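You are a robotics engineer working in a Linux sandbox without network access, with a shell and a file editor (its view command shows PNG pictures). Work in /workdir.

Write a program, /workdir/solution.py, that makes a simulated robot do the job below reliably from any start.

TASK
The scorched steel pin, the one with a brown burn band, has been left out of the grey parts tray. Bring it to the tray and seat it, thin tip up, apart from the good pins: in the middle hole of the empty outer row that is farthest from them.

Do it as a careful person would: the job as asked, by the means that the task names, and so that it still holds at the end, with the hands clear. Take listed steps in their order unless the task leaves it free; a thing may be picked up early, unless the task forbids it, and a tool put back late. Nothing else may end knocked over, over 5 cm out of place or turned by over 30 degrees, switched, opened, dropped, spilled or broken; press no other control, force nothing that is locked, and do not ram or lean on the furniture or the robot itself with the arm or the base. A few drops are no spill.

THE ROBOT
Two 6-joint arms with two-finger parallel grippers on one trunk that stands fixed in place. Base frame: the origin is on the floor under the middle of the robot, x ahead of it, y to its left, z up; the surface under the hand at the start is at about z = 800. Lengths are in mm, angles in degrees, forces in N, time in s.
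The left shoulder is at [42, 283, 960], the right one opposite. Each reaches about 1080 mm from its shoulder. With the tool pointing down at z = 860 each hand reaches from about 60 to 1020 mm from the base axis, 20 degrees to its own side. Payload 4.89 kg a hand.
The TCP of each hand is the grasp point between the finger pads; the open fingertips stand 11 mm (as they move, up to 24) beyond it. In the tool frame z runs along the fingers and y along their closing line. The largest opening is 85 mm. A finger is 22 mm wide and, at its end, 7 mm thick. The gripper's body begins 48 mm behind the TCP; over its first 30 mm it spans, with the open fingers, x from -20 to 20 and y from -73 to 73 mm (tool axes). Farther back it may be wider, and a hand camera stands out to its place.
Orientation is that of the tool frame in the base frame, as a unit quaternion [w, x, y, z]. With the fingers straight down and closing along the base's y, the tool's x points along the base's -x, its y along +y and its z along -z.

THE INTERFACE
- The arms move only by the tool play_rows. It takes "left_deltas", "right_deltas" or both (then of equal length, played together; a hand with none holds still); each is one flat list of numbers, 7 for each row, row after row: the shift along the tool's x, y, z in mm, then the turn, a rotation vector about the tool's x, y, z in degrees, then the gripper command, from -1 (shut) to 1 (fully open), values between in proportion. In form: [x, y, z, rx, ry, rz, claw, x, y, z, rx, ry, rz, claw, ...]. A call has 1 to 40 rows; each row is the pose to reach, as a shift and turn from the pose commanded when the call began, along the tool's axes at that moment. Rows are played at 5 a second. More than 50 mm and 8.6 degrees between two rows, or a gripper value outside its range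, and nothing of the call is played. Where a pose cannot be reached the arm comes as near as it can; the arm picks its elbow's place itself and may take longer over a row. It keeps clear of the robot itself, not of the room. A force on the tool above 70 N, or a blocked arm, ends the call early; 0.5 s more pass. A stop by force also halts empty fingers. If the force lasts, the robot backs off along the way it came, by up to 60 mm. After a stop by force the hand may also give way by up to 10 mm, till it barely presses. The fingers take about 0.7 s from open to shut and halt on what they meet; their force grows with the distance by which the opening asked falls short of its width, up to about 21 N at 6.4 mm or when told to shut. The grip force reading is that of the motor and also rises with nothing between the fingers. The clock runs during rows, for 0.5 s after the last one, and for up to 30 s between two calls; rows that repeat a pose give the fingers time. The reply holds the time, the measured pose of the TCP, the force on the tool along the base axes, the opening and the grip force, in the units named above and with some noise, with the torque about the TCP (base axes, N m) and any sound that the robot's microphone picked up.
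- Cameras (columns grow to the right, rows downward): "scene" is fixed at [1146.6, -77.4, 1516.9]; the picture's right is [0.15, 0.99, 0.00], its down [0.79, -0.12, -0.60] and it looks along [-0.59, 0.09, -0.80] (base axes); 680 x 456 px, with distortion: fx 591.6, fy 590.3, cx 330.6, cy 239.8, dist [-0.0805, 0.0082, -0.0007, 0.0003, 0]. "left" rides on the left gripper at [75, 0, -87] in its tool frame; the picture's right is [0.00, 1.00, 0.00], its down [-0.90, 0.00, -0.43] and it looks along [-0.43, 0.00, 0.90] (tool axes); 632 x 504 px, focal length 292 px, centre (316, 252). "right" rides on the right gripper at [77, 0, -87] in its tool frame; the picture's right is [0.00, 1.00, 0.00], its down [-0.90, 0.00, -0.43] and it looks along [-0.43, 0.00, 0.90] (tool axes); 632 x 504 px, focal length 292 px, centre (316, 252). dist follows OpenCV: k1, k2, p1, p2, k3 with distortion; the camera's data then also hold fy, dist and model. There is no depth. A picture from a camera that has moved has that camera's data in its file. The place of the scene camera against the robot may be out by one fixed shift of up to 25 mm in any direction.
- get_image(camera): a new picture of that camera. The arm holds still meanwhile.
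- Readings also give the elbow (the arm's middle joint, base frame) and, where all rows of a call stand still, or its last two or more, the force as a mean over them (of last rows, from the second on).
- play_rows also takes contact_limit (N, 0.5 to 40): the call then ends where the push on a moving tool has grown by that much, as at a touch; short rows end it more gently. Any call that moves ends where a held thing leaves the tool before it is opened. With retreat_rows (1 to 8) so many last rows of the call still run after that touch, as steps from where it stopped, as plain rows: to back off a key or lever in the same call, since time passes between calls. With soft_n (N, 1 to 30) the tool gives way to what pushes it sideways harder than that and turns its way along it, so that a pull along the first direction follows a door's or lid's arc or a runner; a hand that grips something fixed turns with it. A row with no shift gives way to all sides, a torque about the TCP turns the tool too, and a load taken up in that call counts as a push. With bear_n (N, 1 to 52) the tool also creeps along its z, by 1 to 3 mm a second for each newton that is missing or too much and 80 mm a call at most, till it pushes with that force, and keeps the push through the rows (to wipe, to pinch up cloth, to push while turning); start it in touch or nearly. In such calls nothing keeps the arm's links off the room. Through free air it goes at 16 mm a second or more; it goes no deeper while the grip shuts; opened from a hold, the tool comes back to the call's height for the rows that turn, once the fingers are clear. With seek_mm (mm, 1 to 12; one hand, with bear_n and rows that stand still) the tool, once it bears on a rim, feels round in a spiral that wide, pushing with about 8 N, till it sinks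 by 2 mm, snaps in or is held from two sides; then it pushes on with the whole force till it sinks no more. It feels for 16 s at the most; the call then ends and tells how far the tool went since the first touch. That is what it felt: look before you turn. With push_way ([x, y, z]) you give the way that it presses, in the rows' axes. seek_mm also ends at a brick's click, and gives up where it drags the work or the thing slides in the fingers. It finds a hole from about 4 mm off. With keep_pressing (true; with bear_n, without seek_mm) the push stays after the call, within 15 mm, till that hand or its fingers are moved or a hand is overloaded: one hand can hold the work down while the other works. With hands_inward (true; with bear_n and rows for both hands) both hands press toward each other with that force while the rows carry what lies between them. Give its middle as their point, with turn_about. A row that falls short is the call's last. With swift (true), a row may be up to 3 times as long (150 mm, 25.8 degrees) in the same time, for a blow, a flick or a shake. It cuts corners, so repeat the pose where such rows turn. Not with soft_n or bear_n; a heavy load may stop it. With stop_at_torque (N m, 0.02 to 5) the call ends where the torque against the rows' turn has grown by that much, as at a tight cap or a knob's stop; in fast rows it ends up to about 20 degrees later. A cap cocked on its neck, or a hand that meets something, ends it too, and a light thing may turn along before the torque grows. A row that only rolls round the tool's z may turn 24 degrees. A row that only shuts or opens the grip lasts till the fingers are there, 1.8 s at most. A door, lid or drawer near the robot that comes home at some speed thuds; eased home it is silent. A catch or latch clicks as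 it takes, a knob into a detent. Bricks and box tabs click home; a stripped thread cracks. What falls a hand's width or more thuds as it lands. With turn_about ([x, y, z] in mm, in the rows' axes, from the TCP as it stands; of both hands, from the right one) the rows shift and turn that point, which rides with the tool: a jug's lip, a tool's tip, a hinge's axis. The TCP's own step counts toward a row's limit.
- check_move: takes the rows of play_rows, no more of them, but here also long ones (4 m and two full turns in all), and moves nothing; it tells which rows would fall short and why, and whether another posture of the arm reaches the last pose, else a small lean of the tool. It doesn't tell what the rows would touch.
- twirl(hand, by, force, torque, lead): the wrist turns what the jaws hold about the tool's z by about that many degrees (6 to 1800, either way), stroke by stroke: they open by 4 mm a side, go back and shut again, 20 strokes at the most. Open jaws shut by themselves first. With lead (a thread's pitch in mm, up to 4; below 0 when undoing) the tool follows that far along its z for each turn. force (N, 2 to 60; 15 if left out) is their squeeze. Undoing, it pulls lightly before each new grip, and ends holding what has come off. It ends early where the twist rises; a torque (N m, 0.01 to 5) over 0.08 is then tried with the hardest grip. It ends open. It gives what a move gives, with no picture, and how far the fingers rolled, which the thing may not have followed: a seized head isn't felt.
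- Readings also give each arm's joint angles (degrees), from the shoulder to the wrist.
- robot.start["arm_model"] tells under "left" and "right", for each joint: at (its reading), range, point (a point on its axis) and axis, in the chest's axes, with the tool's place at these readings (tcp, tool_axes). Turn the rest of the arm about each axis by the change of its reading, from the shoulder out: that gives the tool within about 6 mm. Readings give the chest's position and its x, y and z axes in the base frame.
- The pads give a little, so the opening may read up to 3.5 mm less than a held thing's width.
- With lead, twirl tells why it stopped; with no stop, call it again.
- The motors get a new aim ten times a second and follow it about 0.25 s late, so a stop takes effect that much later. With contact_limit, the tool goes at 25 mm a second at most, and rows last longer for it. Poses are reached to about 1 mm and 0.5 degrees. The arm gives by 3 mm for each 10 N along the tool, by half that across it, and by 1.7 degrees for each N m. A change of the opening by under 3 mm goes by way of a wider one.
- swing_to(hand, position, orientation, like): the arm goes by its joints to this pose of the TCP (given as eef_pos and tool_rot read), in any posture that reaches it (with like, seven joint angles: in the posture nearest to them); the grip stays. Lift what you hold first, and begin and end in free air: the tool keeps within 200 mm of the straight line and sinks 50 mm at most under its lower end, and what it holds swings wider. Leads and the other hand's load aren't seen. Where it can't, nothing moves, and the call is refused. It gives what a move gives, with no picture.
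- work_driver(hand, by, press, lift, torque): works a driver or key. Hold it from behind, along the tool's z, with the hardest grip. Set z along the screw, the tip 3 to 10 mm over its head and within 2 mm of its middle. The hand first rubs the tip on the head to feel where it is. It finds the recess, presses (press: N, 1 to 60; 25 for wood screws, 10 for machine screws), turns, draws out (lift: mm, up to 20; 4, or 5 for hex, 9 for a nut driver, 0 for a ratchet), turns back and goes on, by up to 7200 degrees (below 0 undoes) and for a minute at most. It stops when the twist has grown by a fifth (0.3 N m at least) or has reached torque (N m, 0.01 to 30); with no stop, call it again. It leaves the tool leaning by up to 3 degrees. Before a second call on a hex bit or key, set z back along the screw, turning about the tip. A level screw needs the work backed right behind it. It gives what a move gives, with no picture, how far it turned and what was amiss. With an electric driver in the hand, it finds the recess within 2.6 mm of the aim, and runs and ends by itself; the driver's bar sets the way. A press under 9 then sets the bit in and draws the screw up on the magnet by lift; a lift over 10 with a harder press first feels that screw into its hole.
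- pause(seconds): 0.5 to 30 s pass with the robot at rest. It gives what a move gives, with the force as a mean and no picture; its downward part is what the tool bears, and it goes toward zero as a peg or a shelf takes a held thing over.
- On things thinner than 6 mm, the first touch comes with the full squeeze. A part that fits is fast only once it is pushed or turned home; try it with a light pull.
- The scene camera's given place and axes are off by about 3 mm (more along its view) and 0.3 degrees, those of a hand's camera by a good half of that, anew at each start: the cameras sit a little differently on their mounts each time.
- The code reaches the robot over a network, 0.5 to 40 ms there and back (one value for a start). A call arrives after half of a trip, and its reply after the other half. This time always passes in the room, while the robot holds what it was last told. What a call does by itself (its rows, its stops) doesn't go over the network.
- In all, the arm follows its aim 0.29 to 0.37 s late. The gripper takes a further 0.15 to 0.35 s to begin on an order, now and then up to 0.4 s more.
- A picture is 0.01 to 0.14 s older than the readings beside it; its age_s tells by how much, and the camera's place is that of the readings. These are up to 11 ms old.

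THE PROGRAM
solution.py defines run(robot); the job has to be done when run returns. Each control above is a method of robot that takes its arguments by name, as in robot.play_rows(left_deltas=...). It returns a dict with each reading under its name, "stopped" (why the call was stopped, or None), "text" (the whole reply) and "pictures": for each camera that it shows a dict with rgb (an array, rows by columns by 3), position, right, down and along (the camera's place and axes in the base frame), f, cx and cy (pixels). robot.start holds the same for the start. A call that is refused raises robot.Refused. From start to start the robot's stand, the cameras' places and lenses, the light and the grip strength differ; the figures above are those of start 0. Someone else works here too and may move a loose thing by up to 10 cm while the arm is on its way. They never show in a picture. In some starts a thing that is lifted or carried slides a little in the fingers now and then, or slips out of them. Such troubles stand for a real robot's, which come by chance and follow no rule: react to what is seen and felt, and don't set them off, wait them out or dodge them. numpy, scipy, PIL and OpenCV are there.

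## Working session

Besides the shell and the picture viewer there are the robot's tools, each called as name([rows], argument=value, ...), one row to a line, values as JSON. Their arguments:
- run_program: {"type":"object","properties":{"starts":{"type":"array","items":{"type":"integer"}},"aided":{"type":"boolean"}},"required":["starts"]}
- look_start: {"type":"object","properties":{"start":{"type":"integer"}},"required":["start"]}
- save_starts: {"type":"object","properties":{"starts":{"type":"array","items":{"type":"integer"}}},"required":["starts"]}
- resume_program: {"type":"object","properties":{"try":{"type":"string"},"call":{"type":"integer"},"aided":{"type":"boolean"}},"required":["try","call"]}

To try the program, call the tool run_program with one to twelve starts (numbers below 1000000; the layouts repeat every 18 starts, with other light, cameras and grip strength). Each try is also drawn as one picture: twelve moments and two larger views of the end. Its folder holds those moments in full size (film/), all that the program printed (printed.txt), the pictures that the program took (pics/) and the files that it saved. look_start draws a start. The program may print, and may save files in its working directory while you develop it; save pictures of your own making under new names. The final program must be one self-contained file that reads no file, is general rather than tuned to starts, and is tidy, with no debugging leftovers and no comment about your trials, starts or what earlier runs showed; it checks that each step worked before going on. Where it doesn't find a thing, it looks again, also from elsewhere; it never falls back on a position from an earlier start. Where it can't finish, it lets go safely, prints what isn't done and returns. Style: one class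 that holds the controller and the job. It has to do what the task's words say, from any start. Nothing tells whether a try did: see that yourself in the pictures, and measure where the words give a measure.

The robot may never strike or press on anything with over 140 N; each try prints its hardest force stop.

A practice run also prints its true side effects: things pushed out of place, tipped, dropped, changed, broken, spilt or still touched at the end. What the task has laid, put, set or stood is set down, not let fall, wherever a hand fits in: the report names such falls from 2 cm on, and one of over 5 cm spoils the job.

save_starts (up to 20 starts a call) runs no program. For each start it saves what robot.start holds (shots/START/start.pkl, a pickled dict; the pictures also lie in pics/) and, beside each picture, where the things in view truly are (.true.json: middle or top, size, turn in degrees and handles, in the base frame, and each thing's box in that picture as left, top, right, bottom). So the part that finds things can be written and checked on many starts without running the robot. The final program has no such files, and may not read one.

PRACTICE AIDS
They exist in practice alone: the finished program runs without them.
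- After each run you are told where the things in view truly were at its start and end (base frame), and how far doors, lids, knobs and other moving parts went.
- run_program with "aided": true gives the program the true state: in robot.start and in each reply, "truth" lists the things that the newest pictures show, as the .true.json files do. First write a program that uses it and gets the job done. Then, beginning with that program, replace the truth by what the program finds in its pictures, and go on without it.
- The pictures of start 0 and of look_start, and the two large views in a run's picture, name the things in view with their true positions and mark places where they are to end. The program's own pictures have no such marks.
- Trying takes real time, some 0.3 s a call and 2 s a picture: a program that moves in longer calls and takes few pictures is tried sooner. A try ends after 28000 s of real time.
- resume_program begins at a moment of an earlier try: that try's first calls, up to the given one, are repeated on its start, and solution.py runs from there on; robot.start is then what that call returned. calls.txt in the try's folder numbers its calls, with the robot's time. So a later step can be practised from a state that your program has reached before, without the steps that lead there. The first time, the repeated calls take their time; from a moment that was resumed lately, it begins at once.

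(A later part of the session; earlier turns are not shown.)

View /workdir/dev/m_left0.png

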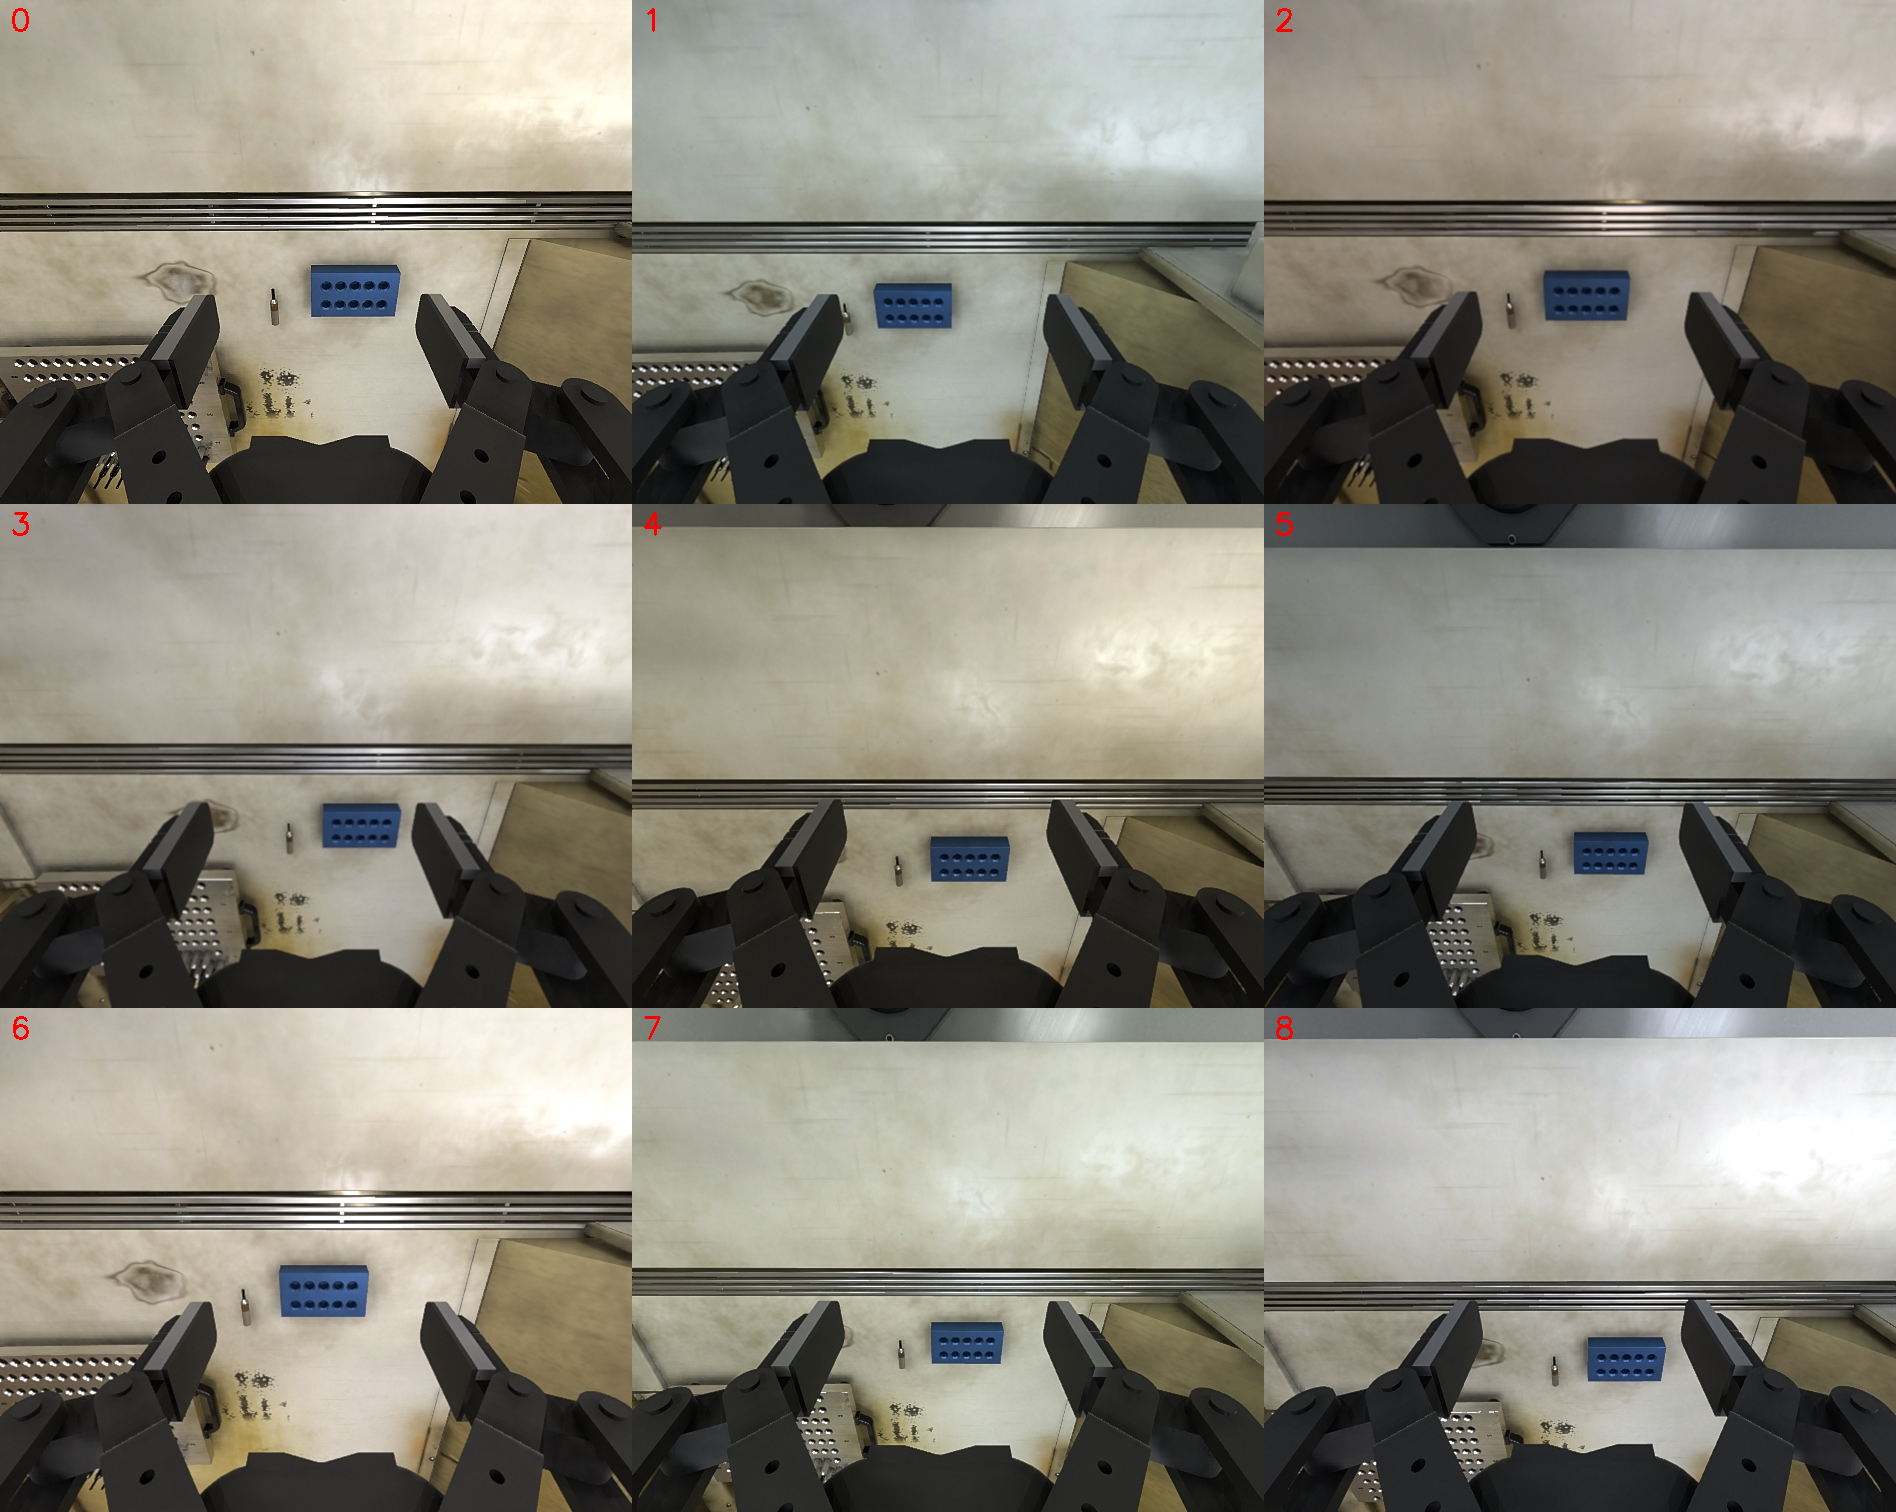

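```bash
cd /workdir; python3 - <<'E'
import json,pickle
for s in range(10,18):
    seen={}
    for c in ['scene','left','right']:
        j=json.load(open(f'/workdir/shots/{s}/pics/000_{c}.true.json'))
        for t in j['things']: seen[t['name']]=t
    d=pickle.load(open(f'shots/{s}/start.pkl','rb'))
    print(s,[(n[-12:],t.get('centre',t.get('top')),t.get('yaw')) for n,t in seen.items()],d['pictures']['scene']['position'])
    for n,t in seen.items():
        if 'yaw' not in t: print(t)
E
```

```text
10 [('scorched pin', [848.0, 100.0, 806.0], -90.0), (' centre hole', [925.0, -176.0, 823.0], -89.0), ('pin rack', [815.0, 220.0, 812.0], -90.0)] [1162.3  362.5 1506.4]
11 [('scorched pin', [848.0, 150.0, 806.0], -90.0), (' centre hole', [925.0, -126.0, 823.0], -89.0), ('pin rack', [815.0, 270.0, 812.0], -90.0), ('ttle trigger', [487.0, -696.0, 1025.0], None), ('sponge', [470.0, -590.0, 816.0], None)] [ 980.8  464.7 1525.4]
{'name': 'spray bottle trigger', 'centre': [487.0, -696.0, 1025.0], 'handles': [[485.0, -689.0, 1020.0]], 'moves': 'turns', 'axis': [-0.94, -0.34, 0.0], 'pivot': [489.0, -700.0, 1048.0], 'now': -0.0, 'shut_open': [0.0, 20.0]}
{'name': 'sponge', 'centre': [470.0, -590.0, 816.0], 'corners': [[508.0, -628.0, 803.0], [490.0, -540.0, 803.0], [431.0, -552.0, 803.0], [450.0, -640.0, 829.0]], 'top_z': 832.0, 'box': [0, 35, 115, 119]}
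12 [('scorched pin', [798.0, 150.0, 806.0], -90.0), (' centre hole', [875.0, -126.0, 823.0], -89.0), ('pin rack', [765.0, 270.0, 812.0], -90.0)] [1143.8 -178.3 1525.9]
13 [('scorched pin', [848.0, 100.0, 806.0], -90.0), (' centre hole', [925.0, -176.0, 823.0], -89.0), ('pin rack', [815.0, 220.0, 812.0], -90.0)] [1023.6  478.  1404.2]
14 [('scorched pin', [848.0, 150.0, 806.0], -90.0), (' centre hole', [925.0, -126.0, 823.0], -89.0), ('pin rack', [815.0, 270.0, 812.0], -90.0), ('trigger lock', [1021.0, -348.0, 1209.0], None), ('wash gun', [1024.0, -349.0, 1263.0], -91.0), ('sponge', [470.0, -590.0, 816.0], None)] [1008.5  428.3 1548. ]
{'name': 'trigger lock', 'centre': [1021.0, -348.0, 1209.0], 'handles': [[1012.0, -348.0, 1216.0]], 'moves': 'turns', 'axis': [0.01, 1.0, 0.02], 'pivot': [1030.0, -348.0, 1202.0], 'now': -0.0, 'shut_open': [0.0, 30.0]}
{'name': 'sponge', 'centre': [470.0, -590.0, 816.0], 'corners': [[508.0, -628.0, 803.0], [490.0, -540.0, 803.0], [431.0, -552.0, 803.0], [450.0, -640.0, 829.0]], 'top_z': 832.0}
15 [('scorched pin', [848.0, 150.0, 806.0], -90.0), (' centre hole', [925.0, -126.0, 823.0], -89.0), ('pin rack', [815.0, 270.0, 812.0], -90.0)] [1260.2   25.3 1530. ]
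16 [('scorched pin', [848.0, 150.0, 806.0], -90.0), (' centre hole', [925.0, -126.0, 823.0], -89.0), ('pin rack', [815.0, 270.0, 812.0], -90.0), ('sponge', [470.0, -590.0, 816.0], None), ('trigger lock', [1021.0, -348.0, 1209.0], None), (' gun trigger', [1015.0, -348.0, 1241.0], None)] [1206.2 -160.9 1563.2]
{'name': 'sponge', 'centre': [470.0, -590.0, 816.0], 'corners': [[508.0, -628.0, 803.0], [490.0, -540.0, 803.0], [431.0, -552.0, 803.0], [450.0, -640.0, 829.0]], 'top_z': 832.0, 'box': [0, 0, 34, 51]}
{'name': 'trigger lock', 'centre': [1021.0, -348.0, 1209.0], 'handles': [[1012.0, -348.0, 1216.0]], 'moves': 'turns', 'axis': [0.01, 1.0, 0.02], 'pivot': [1030.0, -348.0, 1202.0], 'now': -0.0, 'shut_open': [0.0, 30.0]}
{'name': 'wash gun trigger', 'centre': [1015.0, -348.0, 1241.0], 'handles': [[1005.0, -348.0, 1251.0]], 'moves': 'turns', 'axis': [0.01, 1.0, 0.02], 'pivot': [1026.0, -348.0, 1218.0], 'now': -0.0, 'shut_open': [0.0, 14.0]}
17 [('scorched pin', [848.0, 150.0, 806.0], -90.0), (' centre hole', [925.0, -126.0, 823.0], -89.0), ('pin rack', [815.0, 270.0, 812.0], -90.0), ('sponge', [470.0, -590.0, 816.0], None), ('ttle trigger', [487.0, -696.0, 1025.0], None)] [1033.7  505.9 1494.8]
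{'name': 'sponge', 'centre': [470.0, -590.0, 816.0], 'corners': [[508.0, -628.0, 803.0], [490.0, -540.0, 803.0], [431.0, -552.0, 803.0], [450.0, -640.0, 829.0]], 'top_z': 832.0, 'box': [0, 27, 77, 130]}
{'name': 'spray bottle trigger', 'centre': [487.0, -696.0, 1025.0], 'handles': [[485.0, -689.0, 1020.0]], 'moves': 'turns', 'axis': [-0.94, -0.34, 0.0], 'pivot': [489.0, -700.0, 1048.0], 'now': -0.0, 'shut_open': [0.0, 20.0]}
```

```bash
cd /workdir; python3 - <<'E'
import cv2, numpy as np
def crop(s,x,y,w=230,h=340):
    im=cv2.imread(f'shots/{s}/pics/000_scene.png')[y:y+h,x:x+w]
    im=(255*(im/255.)**0.6).astype(np.uint8)
    return cv2.resize(im,None,fx=2,fy=2,interpolation=cv2.INTER_CUBIC)
cv2.imwrite('dev/a.png',np.hstack([crop(6,430,20),crop(3,450,0),crop(14,450,90)]))
E
cat > solution.py <<'E'
import numpy as np
from scipy.spatial.transform import Rotation as Rot

def rot_of(q):
    return Rot.from_quat([q[1], q[2], q[3], q[0]]).as_matrix()

class J:
    def __init__(s, robot):
        s.r = robot; s.st = robot.start; s.claw = {'left':1,'right':1}
    def pose(s, h):
        return np.array(s.st[h+'_eef_pos']), rot_of(s.st[h+'_tool_rot'])
    def move(s, h, p, R=None, step=30, **kw):
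        p0, R0 = s.pose(h)
        R = R0 if R is None else R
        d = R0.T @ (np.array(p) - p0); w = Rot.from_matrix(R0.T @ R).as_rotvec(degrees=True)
        n = int(max(1, np.ceil(np.linalg.norm(d)/step), np.ceil(np.linalg.norm(w)/7)))
        rows = [v for k in range(1, n+1) for v in [*(d*k/n), *(w*k/n), s.claw[h]]]
        s.st = s.r.play_rows(**{h+'_deltas': [float(v) for v in rows]}, **kw)
        print(h, 'want', np.round(p,1), 'got', s.st[h+'_eef_pos'], s.st[h+'_joint angles'], s.st['stopped'], list(s.st['pictures']))
    def pic(s, c):
        r = s.r.get_image(camera=c); return r

D = np.diag([-1.,1,-1])
def lean(a): return Rot.from_euler('y', -a, degrees=True).as_matrix() @ D
def run(robot):
    j = J(robot)
    j.move('left', [760,150,960], lean(0)); print(j.st['text']); r=j.pic('left'); print(r['text'], r.keys())
    j.move('left', [790,150,870], lean(25)); j.pic('left'); j.pic('scene')
    j.move('left', [760,150,960], lean(25))
    j.move('left', [880,-126,930], lean(25)); j.pic('left'); j.pic('scene')
    j.move('left', [960,-126,1000], lean(25)); j.pic('left')
    j.move('left', [800,0,1100], lean(70)); j.pic('left')
    j.move('left', [800,0,1150], lean(110)); j.pic('left'); j.pic('scene')
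E
```

```text
(no output)
```

View /workdir/dev/a.png

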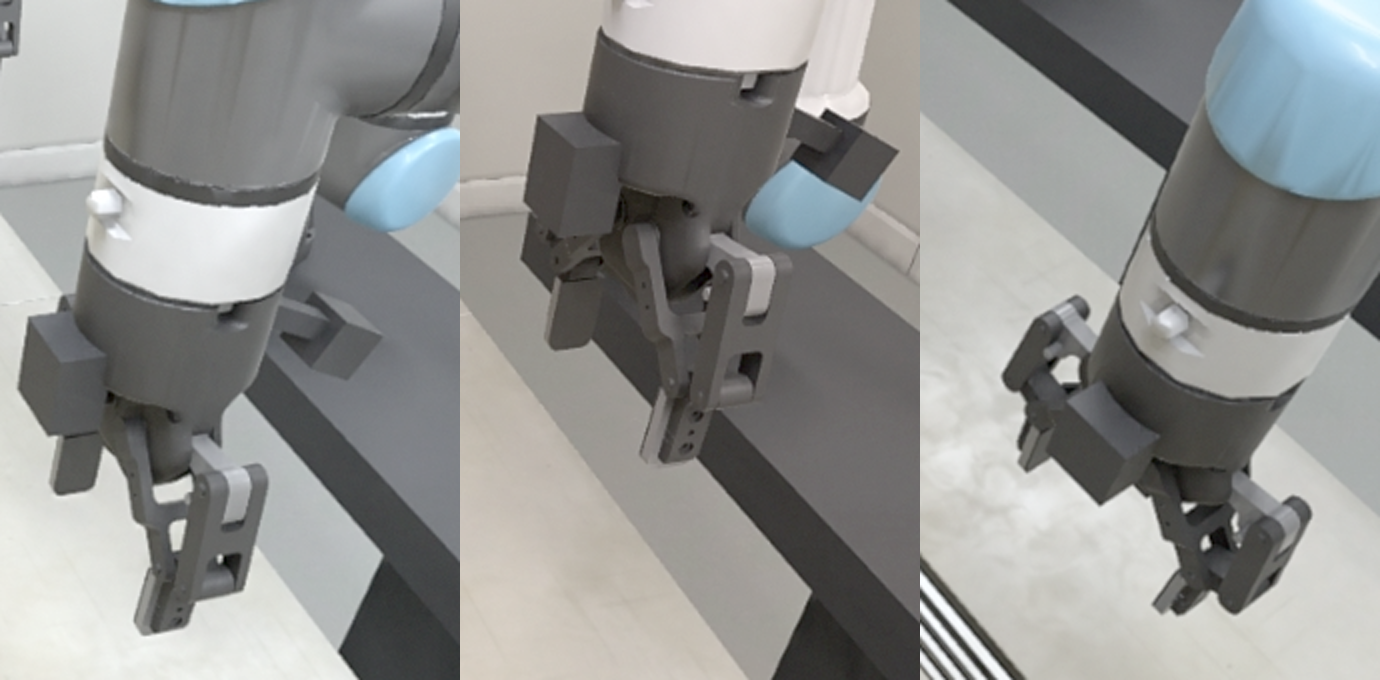

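run_program(starts=[6], aided=true)

```text
start 6: the program ran to its end; ended at 14 s after 16 calls; force stops 0; side effects: none; picture: runs/003_start6/film.png
truly, at the start (base frame, mm): scorched pin middle [797.0, 150.0, 806.0], turned -90.0 degrees; tray front row centre hole top [875.0, -126.0, 823.0], turned -89.0 degrees; pin rack middle [765.0, 270.0, 812.0], turned -90.0 degrees
truly, at the end (base frame, mm): scorched pin middle [797.0, 150.0, 806.0], turned -90.0 degrees; tray front row centre hole top [875.0, -126.0, 823.0], turned -89.0 degrees; trigger lock middle [971.0, -348.0, 1209.0], turned to -0.0 degrees (shut 0.0, open 30.0); parts tray middle [1003.0, -118.0, 820.0], turned -89.0 degrees; steel pin middle [1064.0, -21.0, 855.0], turned 4.0 degrees; steel pin middle [1065.0, -41.0, 855.0], turned 41.0 degrees; wash gun middle [974.0, -349.0, 1263.0], turned -91.0 degrees; steel pin middle [1065.0, -62.0, 855.0], turned 78.0 degrees; steel pin middle [1065.0, -82.0, 855.0], turned 115.0 degrees; steel pin middle [1066.0, -102.0, 855.0], turned 152.0 degrees; steel pin middle [1066.0, -123.0, 855.0], turned -171.0 degrees; steel pin middle [1096.0, 0.0, 855.0], turned -43.0 degrees; steel pin middle [1096.0, -21.0, 855.0], turned -6.0 degrees; steel pin middle [1097.0, -41.0, 855.0], turned 31.0 degrees; steel pin middle [1067.0, -143.0, 855.0], turned -134.0 degrees; steel pin middle [1097.0, -61.0, 855.0], turned 68.0 degrees
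truly, parts that move: trigger lock turns from 0 (shut) to 30 (open) degrees: -0 at the start, -0 to -0 on the way, -0 at the end
left want [760 150 960] got [759.4, 149.5, 959.6] [10.9, 37.4, 0.0, 66.7, 104.0, 90.0, 10.9] None []
t: 2.3
left_eef_pos: [759.4, 149.5, 959.6]
left_tool_rot: [-0.001, 0.0, 1.0, 0.001]
left_wrist_force: [0.2, 0.6, -0.6]
left_ft_torque: [0.02, 0.02, -0.03]
left_width: 85.1
left_gripper_force: 0.1
left_joint angles: [10.9, 37.4, 0.0, 66.7, 104.0, 90.0, 10.9]
left_elbow: [308.9, 363.0, 1300.4]
right_eef_pos: [526.3, -192.2, 1132.2]
right_tool_rot: [0.0, 0.0, 1.0, 0.0]
right_wrist_force: [-0.3, 0.4, -0.7]
right_ft_torque: [0.04, 0.03, -0.01]
right_width: 85.0
right_gripper_force: 0.1
right_joint angles: [11.1, 1.3, 0.0, 90.3, 91.5, 90.0, 11.1]
right_elbow: [70.1, -413.5, 1381.1]
left joints allow a turn about the tool's z of: [180.0, -160.0]
chest position: [-0.0, -0.1, 960.2]
chest axes: [[1.0, -0.0001, 0.0], [0.0001, 1.0, 0.0], [0.0, 0.0, 1.0]]
taken dict_keys(['stopped', 'text', 'taken', 'truth', 'pictures'])
left want [790 150 870] got [791.5, 149.1, 870.8] [11.9, 39.5, 0.0, 88.2, 152.2, 94.9, 10.9] None []
left want [760 150 960] got [759.1, 150.0, 959.7] [12.5, 29.4, 0.0, 90.1, 144.0, 95.1, 11.4] None []
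left want [ 880 -126  930] got [879.9, -125.0, 929.7] [28.7, 74.0, 0.0, 11.0, 107.1, 101.7, 26.4] None []
left want [ 960 -126 1000] got [885.5, -123.8, 935.4] [28.5, 77.6, 0.0, 2.9, 103.0, 101.7, 26.2] None []
left want [ 800    0 1100] got [801.2, 1.1, 1097.7] [27.5, 39.9, 0.0, 80.4, 187.9, 115.7, 10.0] None []
left want [ 800    0 1150] got [799.7, -0.8, 1151.9] [27.7, 57.3, 0.0, 65.6, 235.2, 115.9, -9.9] None []
```

```bash
cd /workdir; ls runs/003_start6 runs/003_start6/*/; cat runs/003_start6/calls.txt | cut -c1-150; cat > dev/mont.py <<'E'
import cv2, numpy as np, sys
def mont(files,out,cols=3,scale=1.0,w=680,h=504):
    ims=[]
    for f in files:
        im=cv2.imread(f); c=np.zeros((h,w,3),np.uint8); c[:min(h,im.shape[0]),:min(w,im.shape[1])]=im[:h,:w]
        cv2.putText(c,f.split('/')[-1][:-4],(5,18),0,.6,(0,0,255),2); ims.append(c)
    while len(ims)%cols: ims.append(np.zeros((h,w,3),np.uint8))
    m=np.vstack([np.hstack(ims[i:i+cols]) for i in range(0,len(ims),cols)])
    cv2.imwrite(out,cv2.resize(m,None,fx=scale,fy=scale,interpolation=cv2.INTER_AREA))
if __name__=='__main__': mont(sys.argv[3:],'dev/a.png',int(sys.argv[1]),float(sys.argv[2]),w=640)
E
python3 dev/mont.py 3 1 $(ls runs/003_start6/pics/*left.png | tail -6)
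```

```text
runs/003_start6:
calls.txt
film
film.png
pics
printed.txt
solution.py

runs/003_start6/film/:
00_0s.png
01_0s.png
02_4s.png
03_4s.png
04_8s.png
05_8s.png
06_14s.png
07_14s.png
08_14s.png
09_14s.png
10_14s.png
11_14s.png

runs/003_start6/pics/:
000_left.json
000_left.png
000_right.json
000_right.png
000_scene.json
000_scene.png
002_left.json
002_left.png
004_left.json
004_left.png
005_scene.json
005_scene.png
008_left.json
008_left.png
009_scene.json
009_scene.png
011_left.json
011_left.png
013_left.json
013_left.png
016_left.json
016_left.png
017_scene.json
017_scene.png
1 2.3 s play_rows
2 2.3 s get_image
3 3.8 s play_rows
4 3.8 s get_image
5 3.8 s get_image
6 5.3 s play_rows
7 8.3 s play_rows
8 8.4 s get_image
9 8.4 s get_image
10 9.2 s play_rows
11 9.3 s get_image
12 11.8 s play_rows
13 11.8 s get_image
14 13.7 s play_rows
15 13.7 s get_image
16 13.8 s get_image
```

View /workdir/runs/003_start6/film.png

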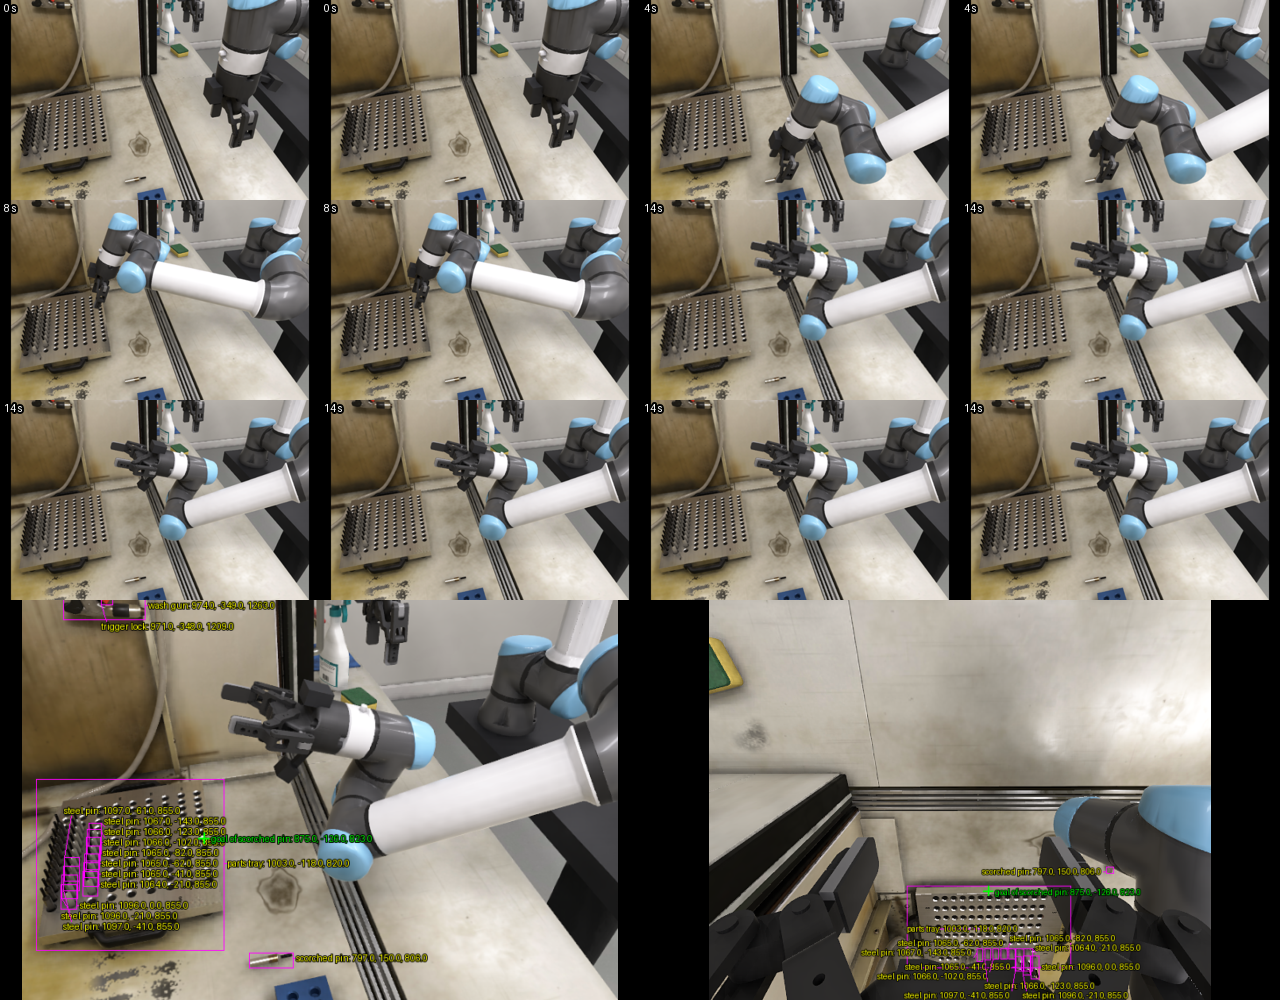

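View /workdir/dev/a.png

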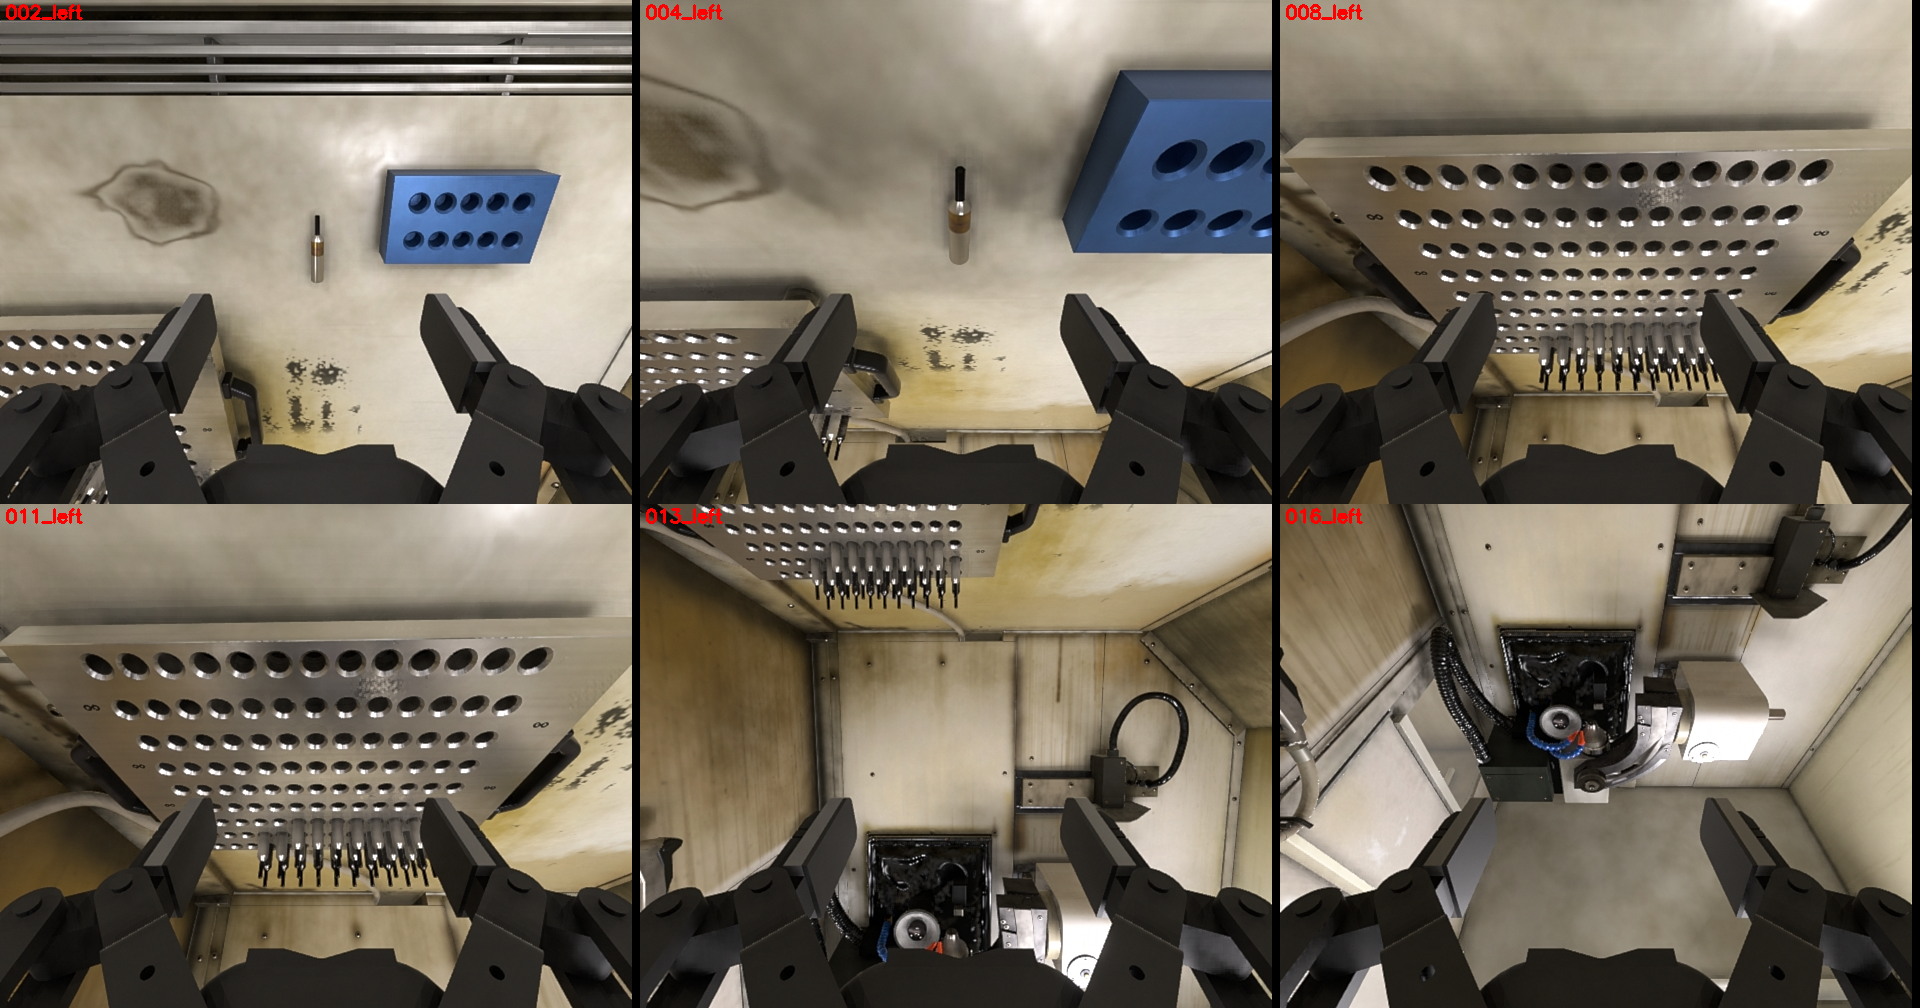

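```bash
cd /workdir; cat > dev/util.py <<'E'
import cv2, numpy as np, json
def load(base):
    c=json.load(open(base+'.json')); c={k:(np.array(v) if isinstance(v,list) else v) for k,v in c.items()}
    c['rgb']=cv2.imread(base+'.png')[...,::-1].copy(); return c
def proj(c,P):
    P=np.asarray(P,float)-c['position']; x=P@c['right'];y=P@c['down'];z=P@c['along']
    x=x/z;y=y/z
    if 'dist' in c:
        k1,k2,p1,p2,k3=c['dist'];r=x*x+y*y;g=1+k1*r+k2*r*r+k3*r**3
        x,y=x*g+2*p1*x*y+p2*(r+2*x*x),y*g+p1*(r+2*y*y)+2*p2*x*y
    return np.stack([c['f']*x+c['cx'],c.get('fy',c['f'])*y+c['cy']],-1)
def ortho(c,x0,x1,y0,y1,z,res):
    X,Y=np.meshgrid(np.arange(x0,x1,res),np.arange(y0,y1,res),indexing='ij')
    uv=proj(c,np.stack([X,Y,np.full_like(X,z)],-1)).astype(np.float32)
    return cv2.remap(c['rgb'],uv[...,0],uv[...,1],cv2.INTER_CUBIC)
def save(n,rgb): cv2.imwrite(n,np.ascontiguousarray(rgb[...,::-1]))
E
python3 - <<'E'
import sys; sys.path.insert(0,'dev')
from util import *
a=load('runs/003_start6/pics/008_left'); b=load('runs/003_start6/pics/004_left'); b2=load('runs/003_start6/pics/002_left')
o=ortho(a,840.,960,-300,50,840,.25)
cv2.drawMarker(o,(int(174*4),int(35*4)),(255,0,0),0,20,1)
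p=ortho(b,757.,837,130,170,806,.125); p2=ortho(b2,757.,837,130,170,806,.125)
for q in (p,p2):
  for x in range(760,837,5): cv2.line(q,(0,(x-757)*8),(30,(x-757)*8),(255,0,0),1); cv2.putText(q,str(x),(35,(x-757)*8+4),0,.4,(255,0,0))
z=cv2.resize(a['rgb'][140:235,260:373],None,fx=6.7,fy=6.7,interpolation=cv2.INTER_CUBIC)
c=np.zeros((480+640,1400,3),np.uint8); c[:480]=o; c[480:,:320]=p; c[480:,320:640]=p2; c[480:480+z.shape[0],640:640+z.shape[1]]=z
save('dev/a.png',c)
E
```

```text
(no output)
```

View /workdir/dev/a.png

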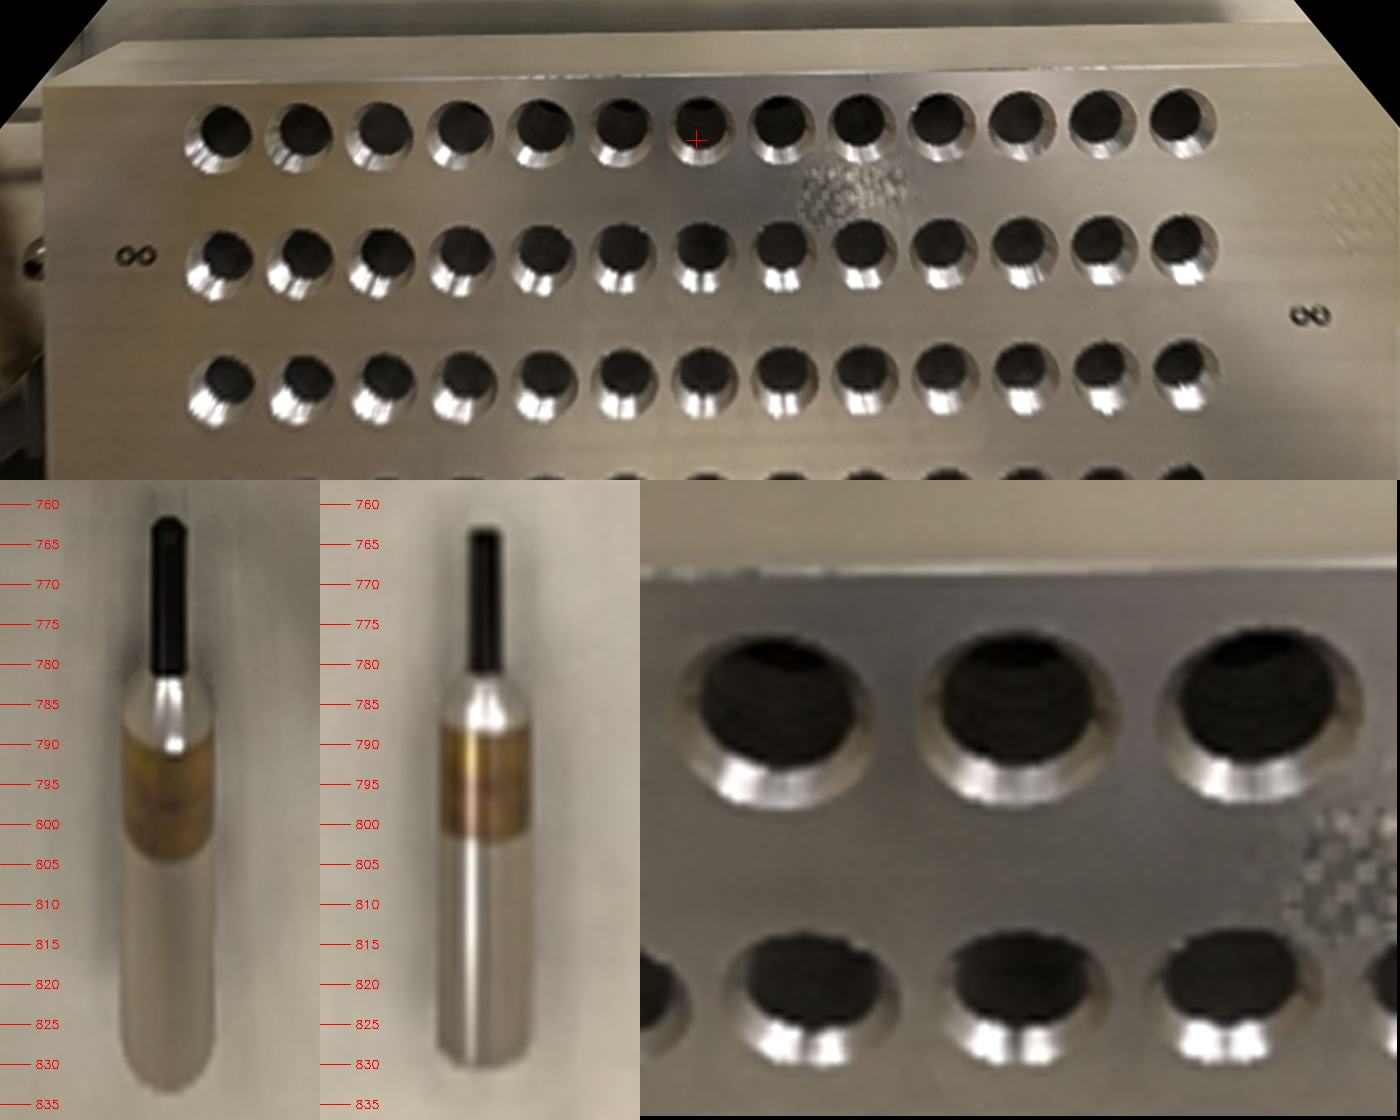

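```bash
cd /workdir; cat > dev/kin.py <<'E'
import numpy as np, pickle
from scipy.spatial.transform import Rotation as Rot
class Arm:
    def __init__(s,start,h):
        m=start['arm_model'][h]; keep=[0,1,3,4,5,6]
        s.c=np.array(start['chest position']); 
        s.q0=np.array(m['at'])[keep]; s.rng=np.array(m['range'])[keep]
        s.pt=np.array(m['point'])[keep]+s.c; s.ax=np.array(m['axis'])[keep]; s.ax/=np.linalg.norm(s.ax,axis=1)[:,None]
        s.tcp=np.array(m['tcp'])+s.c; s.R0=np.array(m['tool_axes']).T
    def fk(s,q):
        R=np.eye(3);t=np.zeros(3);P=[];A=[]
        for i in range(6):
            P.append(R@s.pt[i]+t);A.append(R@s.ax[i])
            Ri=Rot.from_rotvec(s.ax[i]*np.radians(q[i]-s.q0[i])).as_matrix()
            t=t+R@(s.pt[i]-Ri@s.pt[i]);R=R@Ri
        return R@s.tcp+t,R@s.R0,np.array(P),np.array(A)
    def ik(s,p,R,q):
        q=np.array(q,float)
        for it in range(60):
            x,Q,P,A=s.fk(q)
            e=np.r_[p-x,200*Rot.from_matrix(R@Q.T).as_rotvec()]
            if np.linalg.norm(e)<.1: return q
            J=np.vstack([np.cross(A,x-P).T,200*A.T])
            d=np.degrees(J.T@np.linalg.solve(J@J.T+25*np.eye(6),e)); d*=min(1,15/np.abs(d).max())
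            q=np.clip(q+d,s.rng[:,0],s.rng[:,1])
        return None
def tool(az,lean,roll):
    return (Rot.from_euler('z',az,degrees=True)*Rot.from_euler('y',180-lean,degrees=True)*Rot.from_euler('z',roll,degrees=True)).as_matrix()
if __name__=='__main__':
  st=pickle.load(open('shots/0/start.pkl','rb'))
  np.set_printoptions(precision=0,suppress=True,linewidth=200)
  for h in ['left','right']:
    a=Arm(st,h)
    for pin in [(798,150),(848,150),(848,100),(920,200)]:
        q=a.ik(np.array([pin[0]-15,pin[1],827]),tool(0,30,0),a.q0); print(h,'pick',pin,q)
    for hole in [(875,-126),(925,-176),(925,-126)]:
      for az in [-70,-50,-30,-10,10,30]:
        R=tool(az,60,180); p=np.array([*hole,860])-R[:,2]*20
        for q7 in (-150,150):
            q=a.ik(p,R,[20,50,60,170,90,q7])
            if q is not None:
                P=a.fk(q)[2]; print(h,hole,az,q,'w1',P[3],P[4],'w2',P[5])
E
python3 dev/kin.py
```

```text
left pick (798, 150) [ 12.  43.  94. 166.  96.  11.]
left pick (848, 150) [ 12.  47.  84. 161.  96.  10.]
left pick (848, 100) [ 16.  49.  80. 158.  98.  14.]
left pick (920, 200) [  7.  53.  73. 156.  93.   6.]
left (875, -126) -70 [ 15.  67.  54. 166.  45. 144.] w1 [761. 228. 921.] [729. 105. 921.] w2 [827.   6. 941.]
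left (875, -126) -50 [ 19.  65.  62. 183.  64. 163.] w1 [718. 186. 908.] [676.  66. 908.] w2 [785. -19. 941.]
left (875, -126) -10 [  31.   67.   57.  183.  108. -169.] w1 [671.  49. 906.] [606. -60. 906.] w2 [ 737. -102.  941.]
left (875, -126) 10 [  35.   73.   43.  167.  128. -153.] w1 [673. -25. 914.] [ 600. -129.  914.] w2 [ 737. -150.  941.]
left (875, -126) 30 [  38.   84.   15.  132.  144. -128.] w1 [691. -88. 937.] [ 612. -187.  937.] w2 [ 753. -196.  941.]
left (925, -176) -70 [ 17.  81.  25. 152.  46. 147.] w1 [819. 179. 919.] [781.  58. 919.] w2 [877. -44. 941.]
left (925, -176) -50 [ 21.  75.  39. 171.  65. 165.] w1 [774. 136. 908.] [728.  18. 908.] w2 [835. -69. 941.]
left (925, -176) -10 [  32.   79.   31.  168.  109. -169.] w1 [724.  -1. 906.] [ 657. -109.  906.] w2 [ 787. -152.  941.]
left (925, -126) -70 [ 14.  75.  38. 157.  44. 143.] w1 [808. 228. 922.] [778. 105. 922.] w2 [877.   6. 941.]
left (925, -126) -50 [ 18.  71.  49. 175.  63. 163.] w1 [764. 186. 908.] [726.  65. 908.] w2 [835. -19. 941.]
left (925, -126) -10 [  29.   73.   45.  176.  106. -170.] w1 [717.  50. 906.] [656. -61. 906.] w2 [ 787. -102.  941.]
left (925, -126) 10 [  34.   81.   25.  158.  127. -155.] w1 [720. -25. 913.] [ 650. -131.  913.] w2 [ 787. -150.  941.]
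right pick (798, 150) [ 34.  62.  54. 141. 106.  30.]
right pick (848, 150) [ 32.  68.  41. 135. 105.  29.]
right pick (848, 100) [ 29.  63.  52. 141. 104.  26.]
right pick (920, 200) None
right (875, -126) -70 [ 26.  72.  31.  92. 149. -78.] w1 [ 764.  -70. 1009.] [ 709.   44. 1009.] w2 [827.   6. 941.]
right (875, -126) -50 [  26.   63.   58.  145.  147. -117.] w1 [ 701. -106.  951.] [646.   8. 951.] w2 [785. -19. 941.]
right (875, -126) -30 [  23.   59.   72.  178.  134. -146.] w1 [ 664. -156.  919.] [615. -40. 919.] w2 [753. -56. 941.]
right (875, -126) -10 [  18.   56.   83.  195.  114. -165.] w1 [ 639. -224.  907.] [ 599. -104.  907.] w2 [ 737. -102.  941.]
right (875, -126) 30 [  4.  53.  90. 200.  68. 166.] w1 [ 634. -370.  907.] [ 625. -243.  907.] w2 [ 753. -196.  941.]
right (925, -176) -70 [ 22.  77.  22.  96. 150. -87.] w1 [ 801. -118.  996.] [755.   0. 996.] w2 [877. -44. 941.]
right (925, -176) -50 [  21.   66.   52.  148.  145. -125.] w1 [ 743. -152.  942.] [698. -33. 942.] w2 [835. -69. 941.]
right (925, -176) -30 [  18.   62.   67.  178.  130. -151.] w1 [ 705. -203.  915.] [666. -83. 915.] w2 [ 803. -106.  941.]
right (925, -176) -10 [  13.   58.   77.  193.  110. -168.] w1 [ 678. -272.  906.] [ 650. -148.  906.] w2 [ 787. -152.  941.]
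right (925, -176) 30 [ -0.  56.  83. 194.  64. 164.] w1 [ 672. -416.  908.] [ 673. -289.  908.] w2 [ 803. -246.  941.]
right (925, -126) -50 [  24.   70.   44.  139.  146. -120.] w1 [ 748. -105.  948.] [697.  11. 948.] w2 [835. -19. 941.]
right (925, -126) -30 [  22.   64.   61.  172.  133. -148.] w1 [ 712. -156.  918.] [665. -37. 918.] w2 [803. -56. 941.]
right (925, -126) -10 [  17.   60.   73.  190.  113. -166.] w1 [ 686. -224.  907.] [ 650. -102.  907.] w2 [ 787. -102.  941.]
right (925, -126) 30 [  4.  57.  80. 194.  68. 166.] w1 [ 683. -370.  907.] [ 675. -243.  907.] w2 [ 803. -196.  941.]
```

```bash
cd /workdir; cat > solution.py <<'E'
import numpy as np
from scipy.spatial.transform import Rotation as Rot

def rot_of(q):
    return Rot.from_quat([q[1], q[2], q[3], q[0]]).as_matrix()
def tool(az,lean,roll):
    return (Rot.from_euler('z',az,degrees=True)*Rot.from_euler('y',180-lean,degrees=True)*Rot.from_euler('z',roll,degrees=True)).as_matrix()
UP=np.array([0,0,1.])
class J:
    def __init__(s, robot):
        s.r = robot; s.st = robot.start; s.claw = {'left':1,'right':1}
        s.cmd={h:s.pose(h) for h in s.claw}
    def pose(s, h):
        return np.array(s.st[h+'_eef_pos']), rot_of(s.st[h+'_tool_rot'])
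    def path(s, h, way, step=30, hold=1, **kw):
        p0, R0 = s.cmd[h]; rows=[]; pa,Ra=p0,R0
        for p,R in way:
            p=np.array(p,float); w=Rot.from_matrix(Ra.T@R).as_rotvec()
            n = int(max(1, np.ceil(np.linalg.norm(p-pa)/step), np.ceil(np.degrees(np.linalg.norm(w))/7.5)))
            for k in range(1,n+1):
                rows.append([*(R0.T@(pa+(p-pa)*k/n-p0)),*Rot.from_matrix(R0.T@Ra@Rot.from_rotvec(w*k/n).as_matrix()).as_rotvec(degrees=True),s.claw[h]])
            pa,Ra=p,R
        rows+=[rows[-1]]*hold
        s.st = s.r.play_rows(**{h+'_deltas': [float(v) for r in rows for v in r]}, **kw)
        s.cmd[h]=(pa,Ra) if not s.st['stopped'] else s.pose(h)
        s.show(h,pa,Ra)
    def show(s,h,pa,Ra):
        p,R=s.pose(h)
        print(s.st['t'],h, np.round(pa,1), 'err', np.round(p-pa,1), np.round(Rot.from_matrix(R@Ra.T).as_rotvec(degrees=True),1), s.st[h+'_wrist_force'],s.st[h+'_width'],s.st[h+'_gripper_force'], s.st['stopped'],[k for k in s.st if 'sound' in k or 'hear' in k])
    def move(s,h,p,R=None,**kw): s.path(h,[(p,s.cmd[h][1] if R is None else R)],**kw)
    def pic(s, c):
        r = s.r.get_image(camera=c); s.truth={t['name']:t for t in r['truth']}
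        t=s.truth.get('scorched pin'); print('   pic',c,t and {k:t.get(k) for k in ('centre','yaw','tilt')})
        return r

def run(robot):
    j = J(robot); L='left'
    T={t['name']:t for t in robot.start['truth']}
    pin=np.array(T['scorched pin']['centre']); hole=np.array(T['tray front row centre hole']['top']); hole[2]=839
    j.move('right',hole+[-130,-70,150],tool(20,30,0)); j.pic('right')
    j.claw[L]=-0.2
    j.move(L,pin+[-10,0,130],tool(0,10,0)); j.pic(L)
    pin=np.array(j.truth['scorched pin']['centre'])
    R=tool(0,30,0); t=np.array([-1.,0,0])
    corner=pin+t*(39.5-32.5); corner[2]=800
    g=corner-R@[11,0,24]
    j.move(L,g+UP*35,R); j.pic(L)
    j.move(L,g+UP*6); j.pic(L)
    j.move(L,g-UP*6,step=.6,contact_limit=3); print(j.st['text'][:400])
    pt=j.pose(L)[0]
    j.move(L,j.cmd[L][0],hold=2)
    j.move(L,pt+UP*2.5,hold=2)
    j.claw[L]=-1; j.move(L,j.cmd[L][0],hold=4); j.pic(L)
    j.move(L,j.cmd[L][0]+UP*40,step=15); j.pic(L)
    p=j.cmd[L][0]
    az=-55
    j.path(L,[(p+np.array([-10,-120,15])*u,tool(az*u,30+30*u,180*u)) for u in np.linspace(0,1,8)[1:]]); j.pic(L); j.pic('right')
    R=j.cmd[L][1]
    foot=np.array([11,0,24])+np.array([-.866,0,.5])*39.5+np.array([-.5,0,-.866])*5
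    g=hole-R@foot
    j.move(L,g+UP*60); j.pic(L)
    j.move(L,g+UP*25); j.pic(L); j.pic('right')
    j.move(L,g+UP*5); j.pic(L); j.pic('right')
    j.move(L,g-UP*20,step=1,contact_limit=5); j.pic(L); j.pic('right')
    j.move(L,j.cmd[L][0],hold=2)
    j.claw[L]=-.4; j.move(L,j.cmd[L][0],hold=4); j.pic(L)
    j.move(L,j.cmd[L][0]-R[:,2]*50); j.pic(L); j.pic('right')
E
cat > dev/mont.py <<'E'
import cv2, numpy as np, sys
def mont(files,out,cols=3,scale=1.0,w=680,h=504):
    ims=[]
    for f in files:
        im=cv2.imread(f); c=np.zeros((h,w,3),np.uint8); c[:min(h,im.shape[0]),:min(w,im.shape[1])]=im[:h,:w]
        cv2.putText(c,f.split('/')[-1][:-4],(5,18),0,.6,(0,0,255),2); ims.append(c)
    while len(ims)%cols: ims.append(np.zeros((h,w,3),np.uint8))
    m=np.vstack([np.hstack(ims[i:i+cols]) for i in range(0,len(ims),cols)])
    cv2.imwrite(out,cv2.resize(m,None,fx=scale,fy=scale,interpolation=cv2.INTER_AREA))
if __name__=='__main__': mont(sys.argv[3:],'dev/a.png',int(sys.argv[1]),float(sys.argv[2]),w=636)
E
```

```text
(no output)
```

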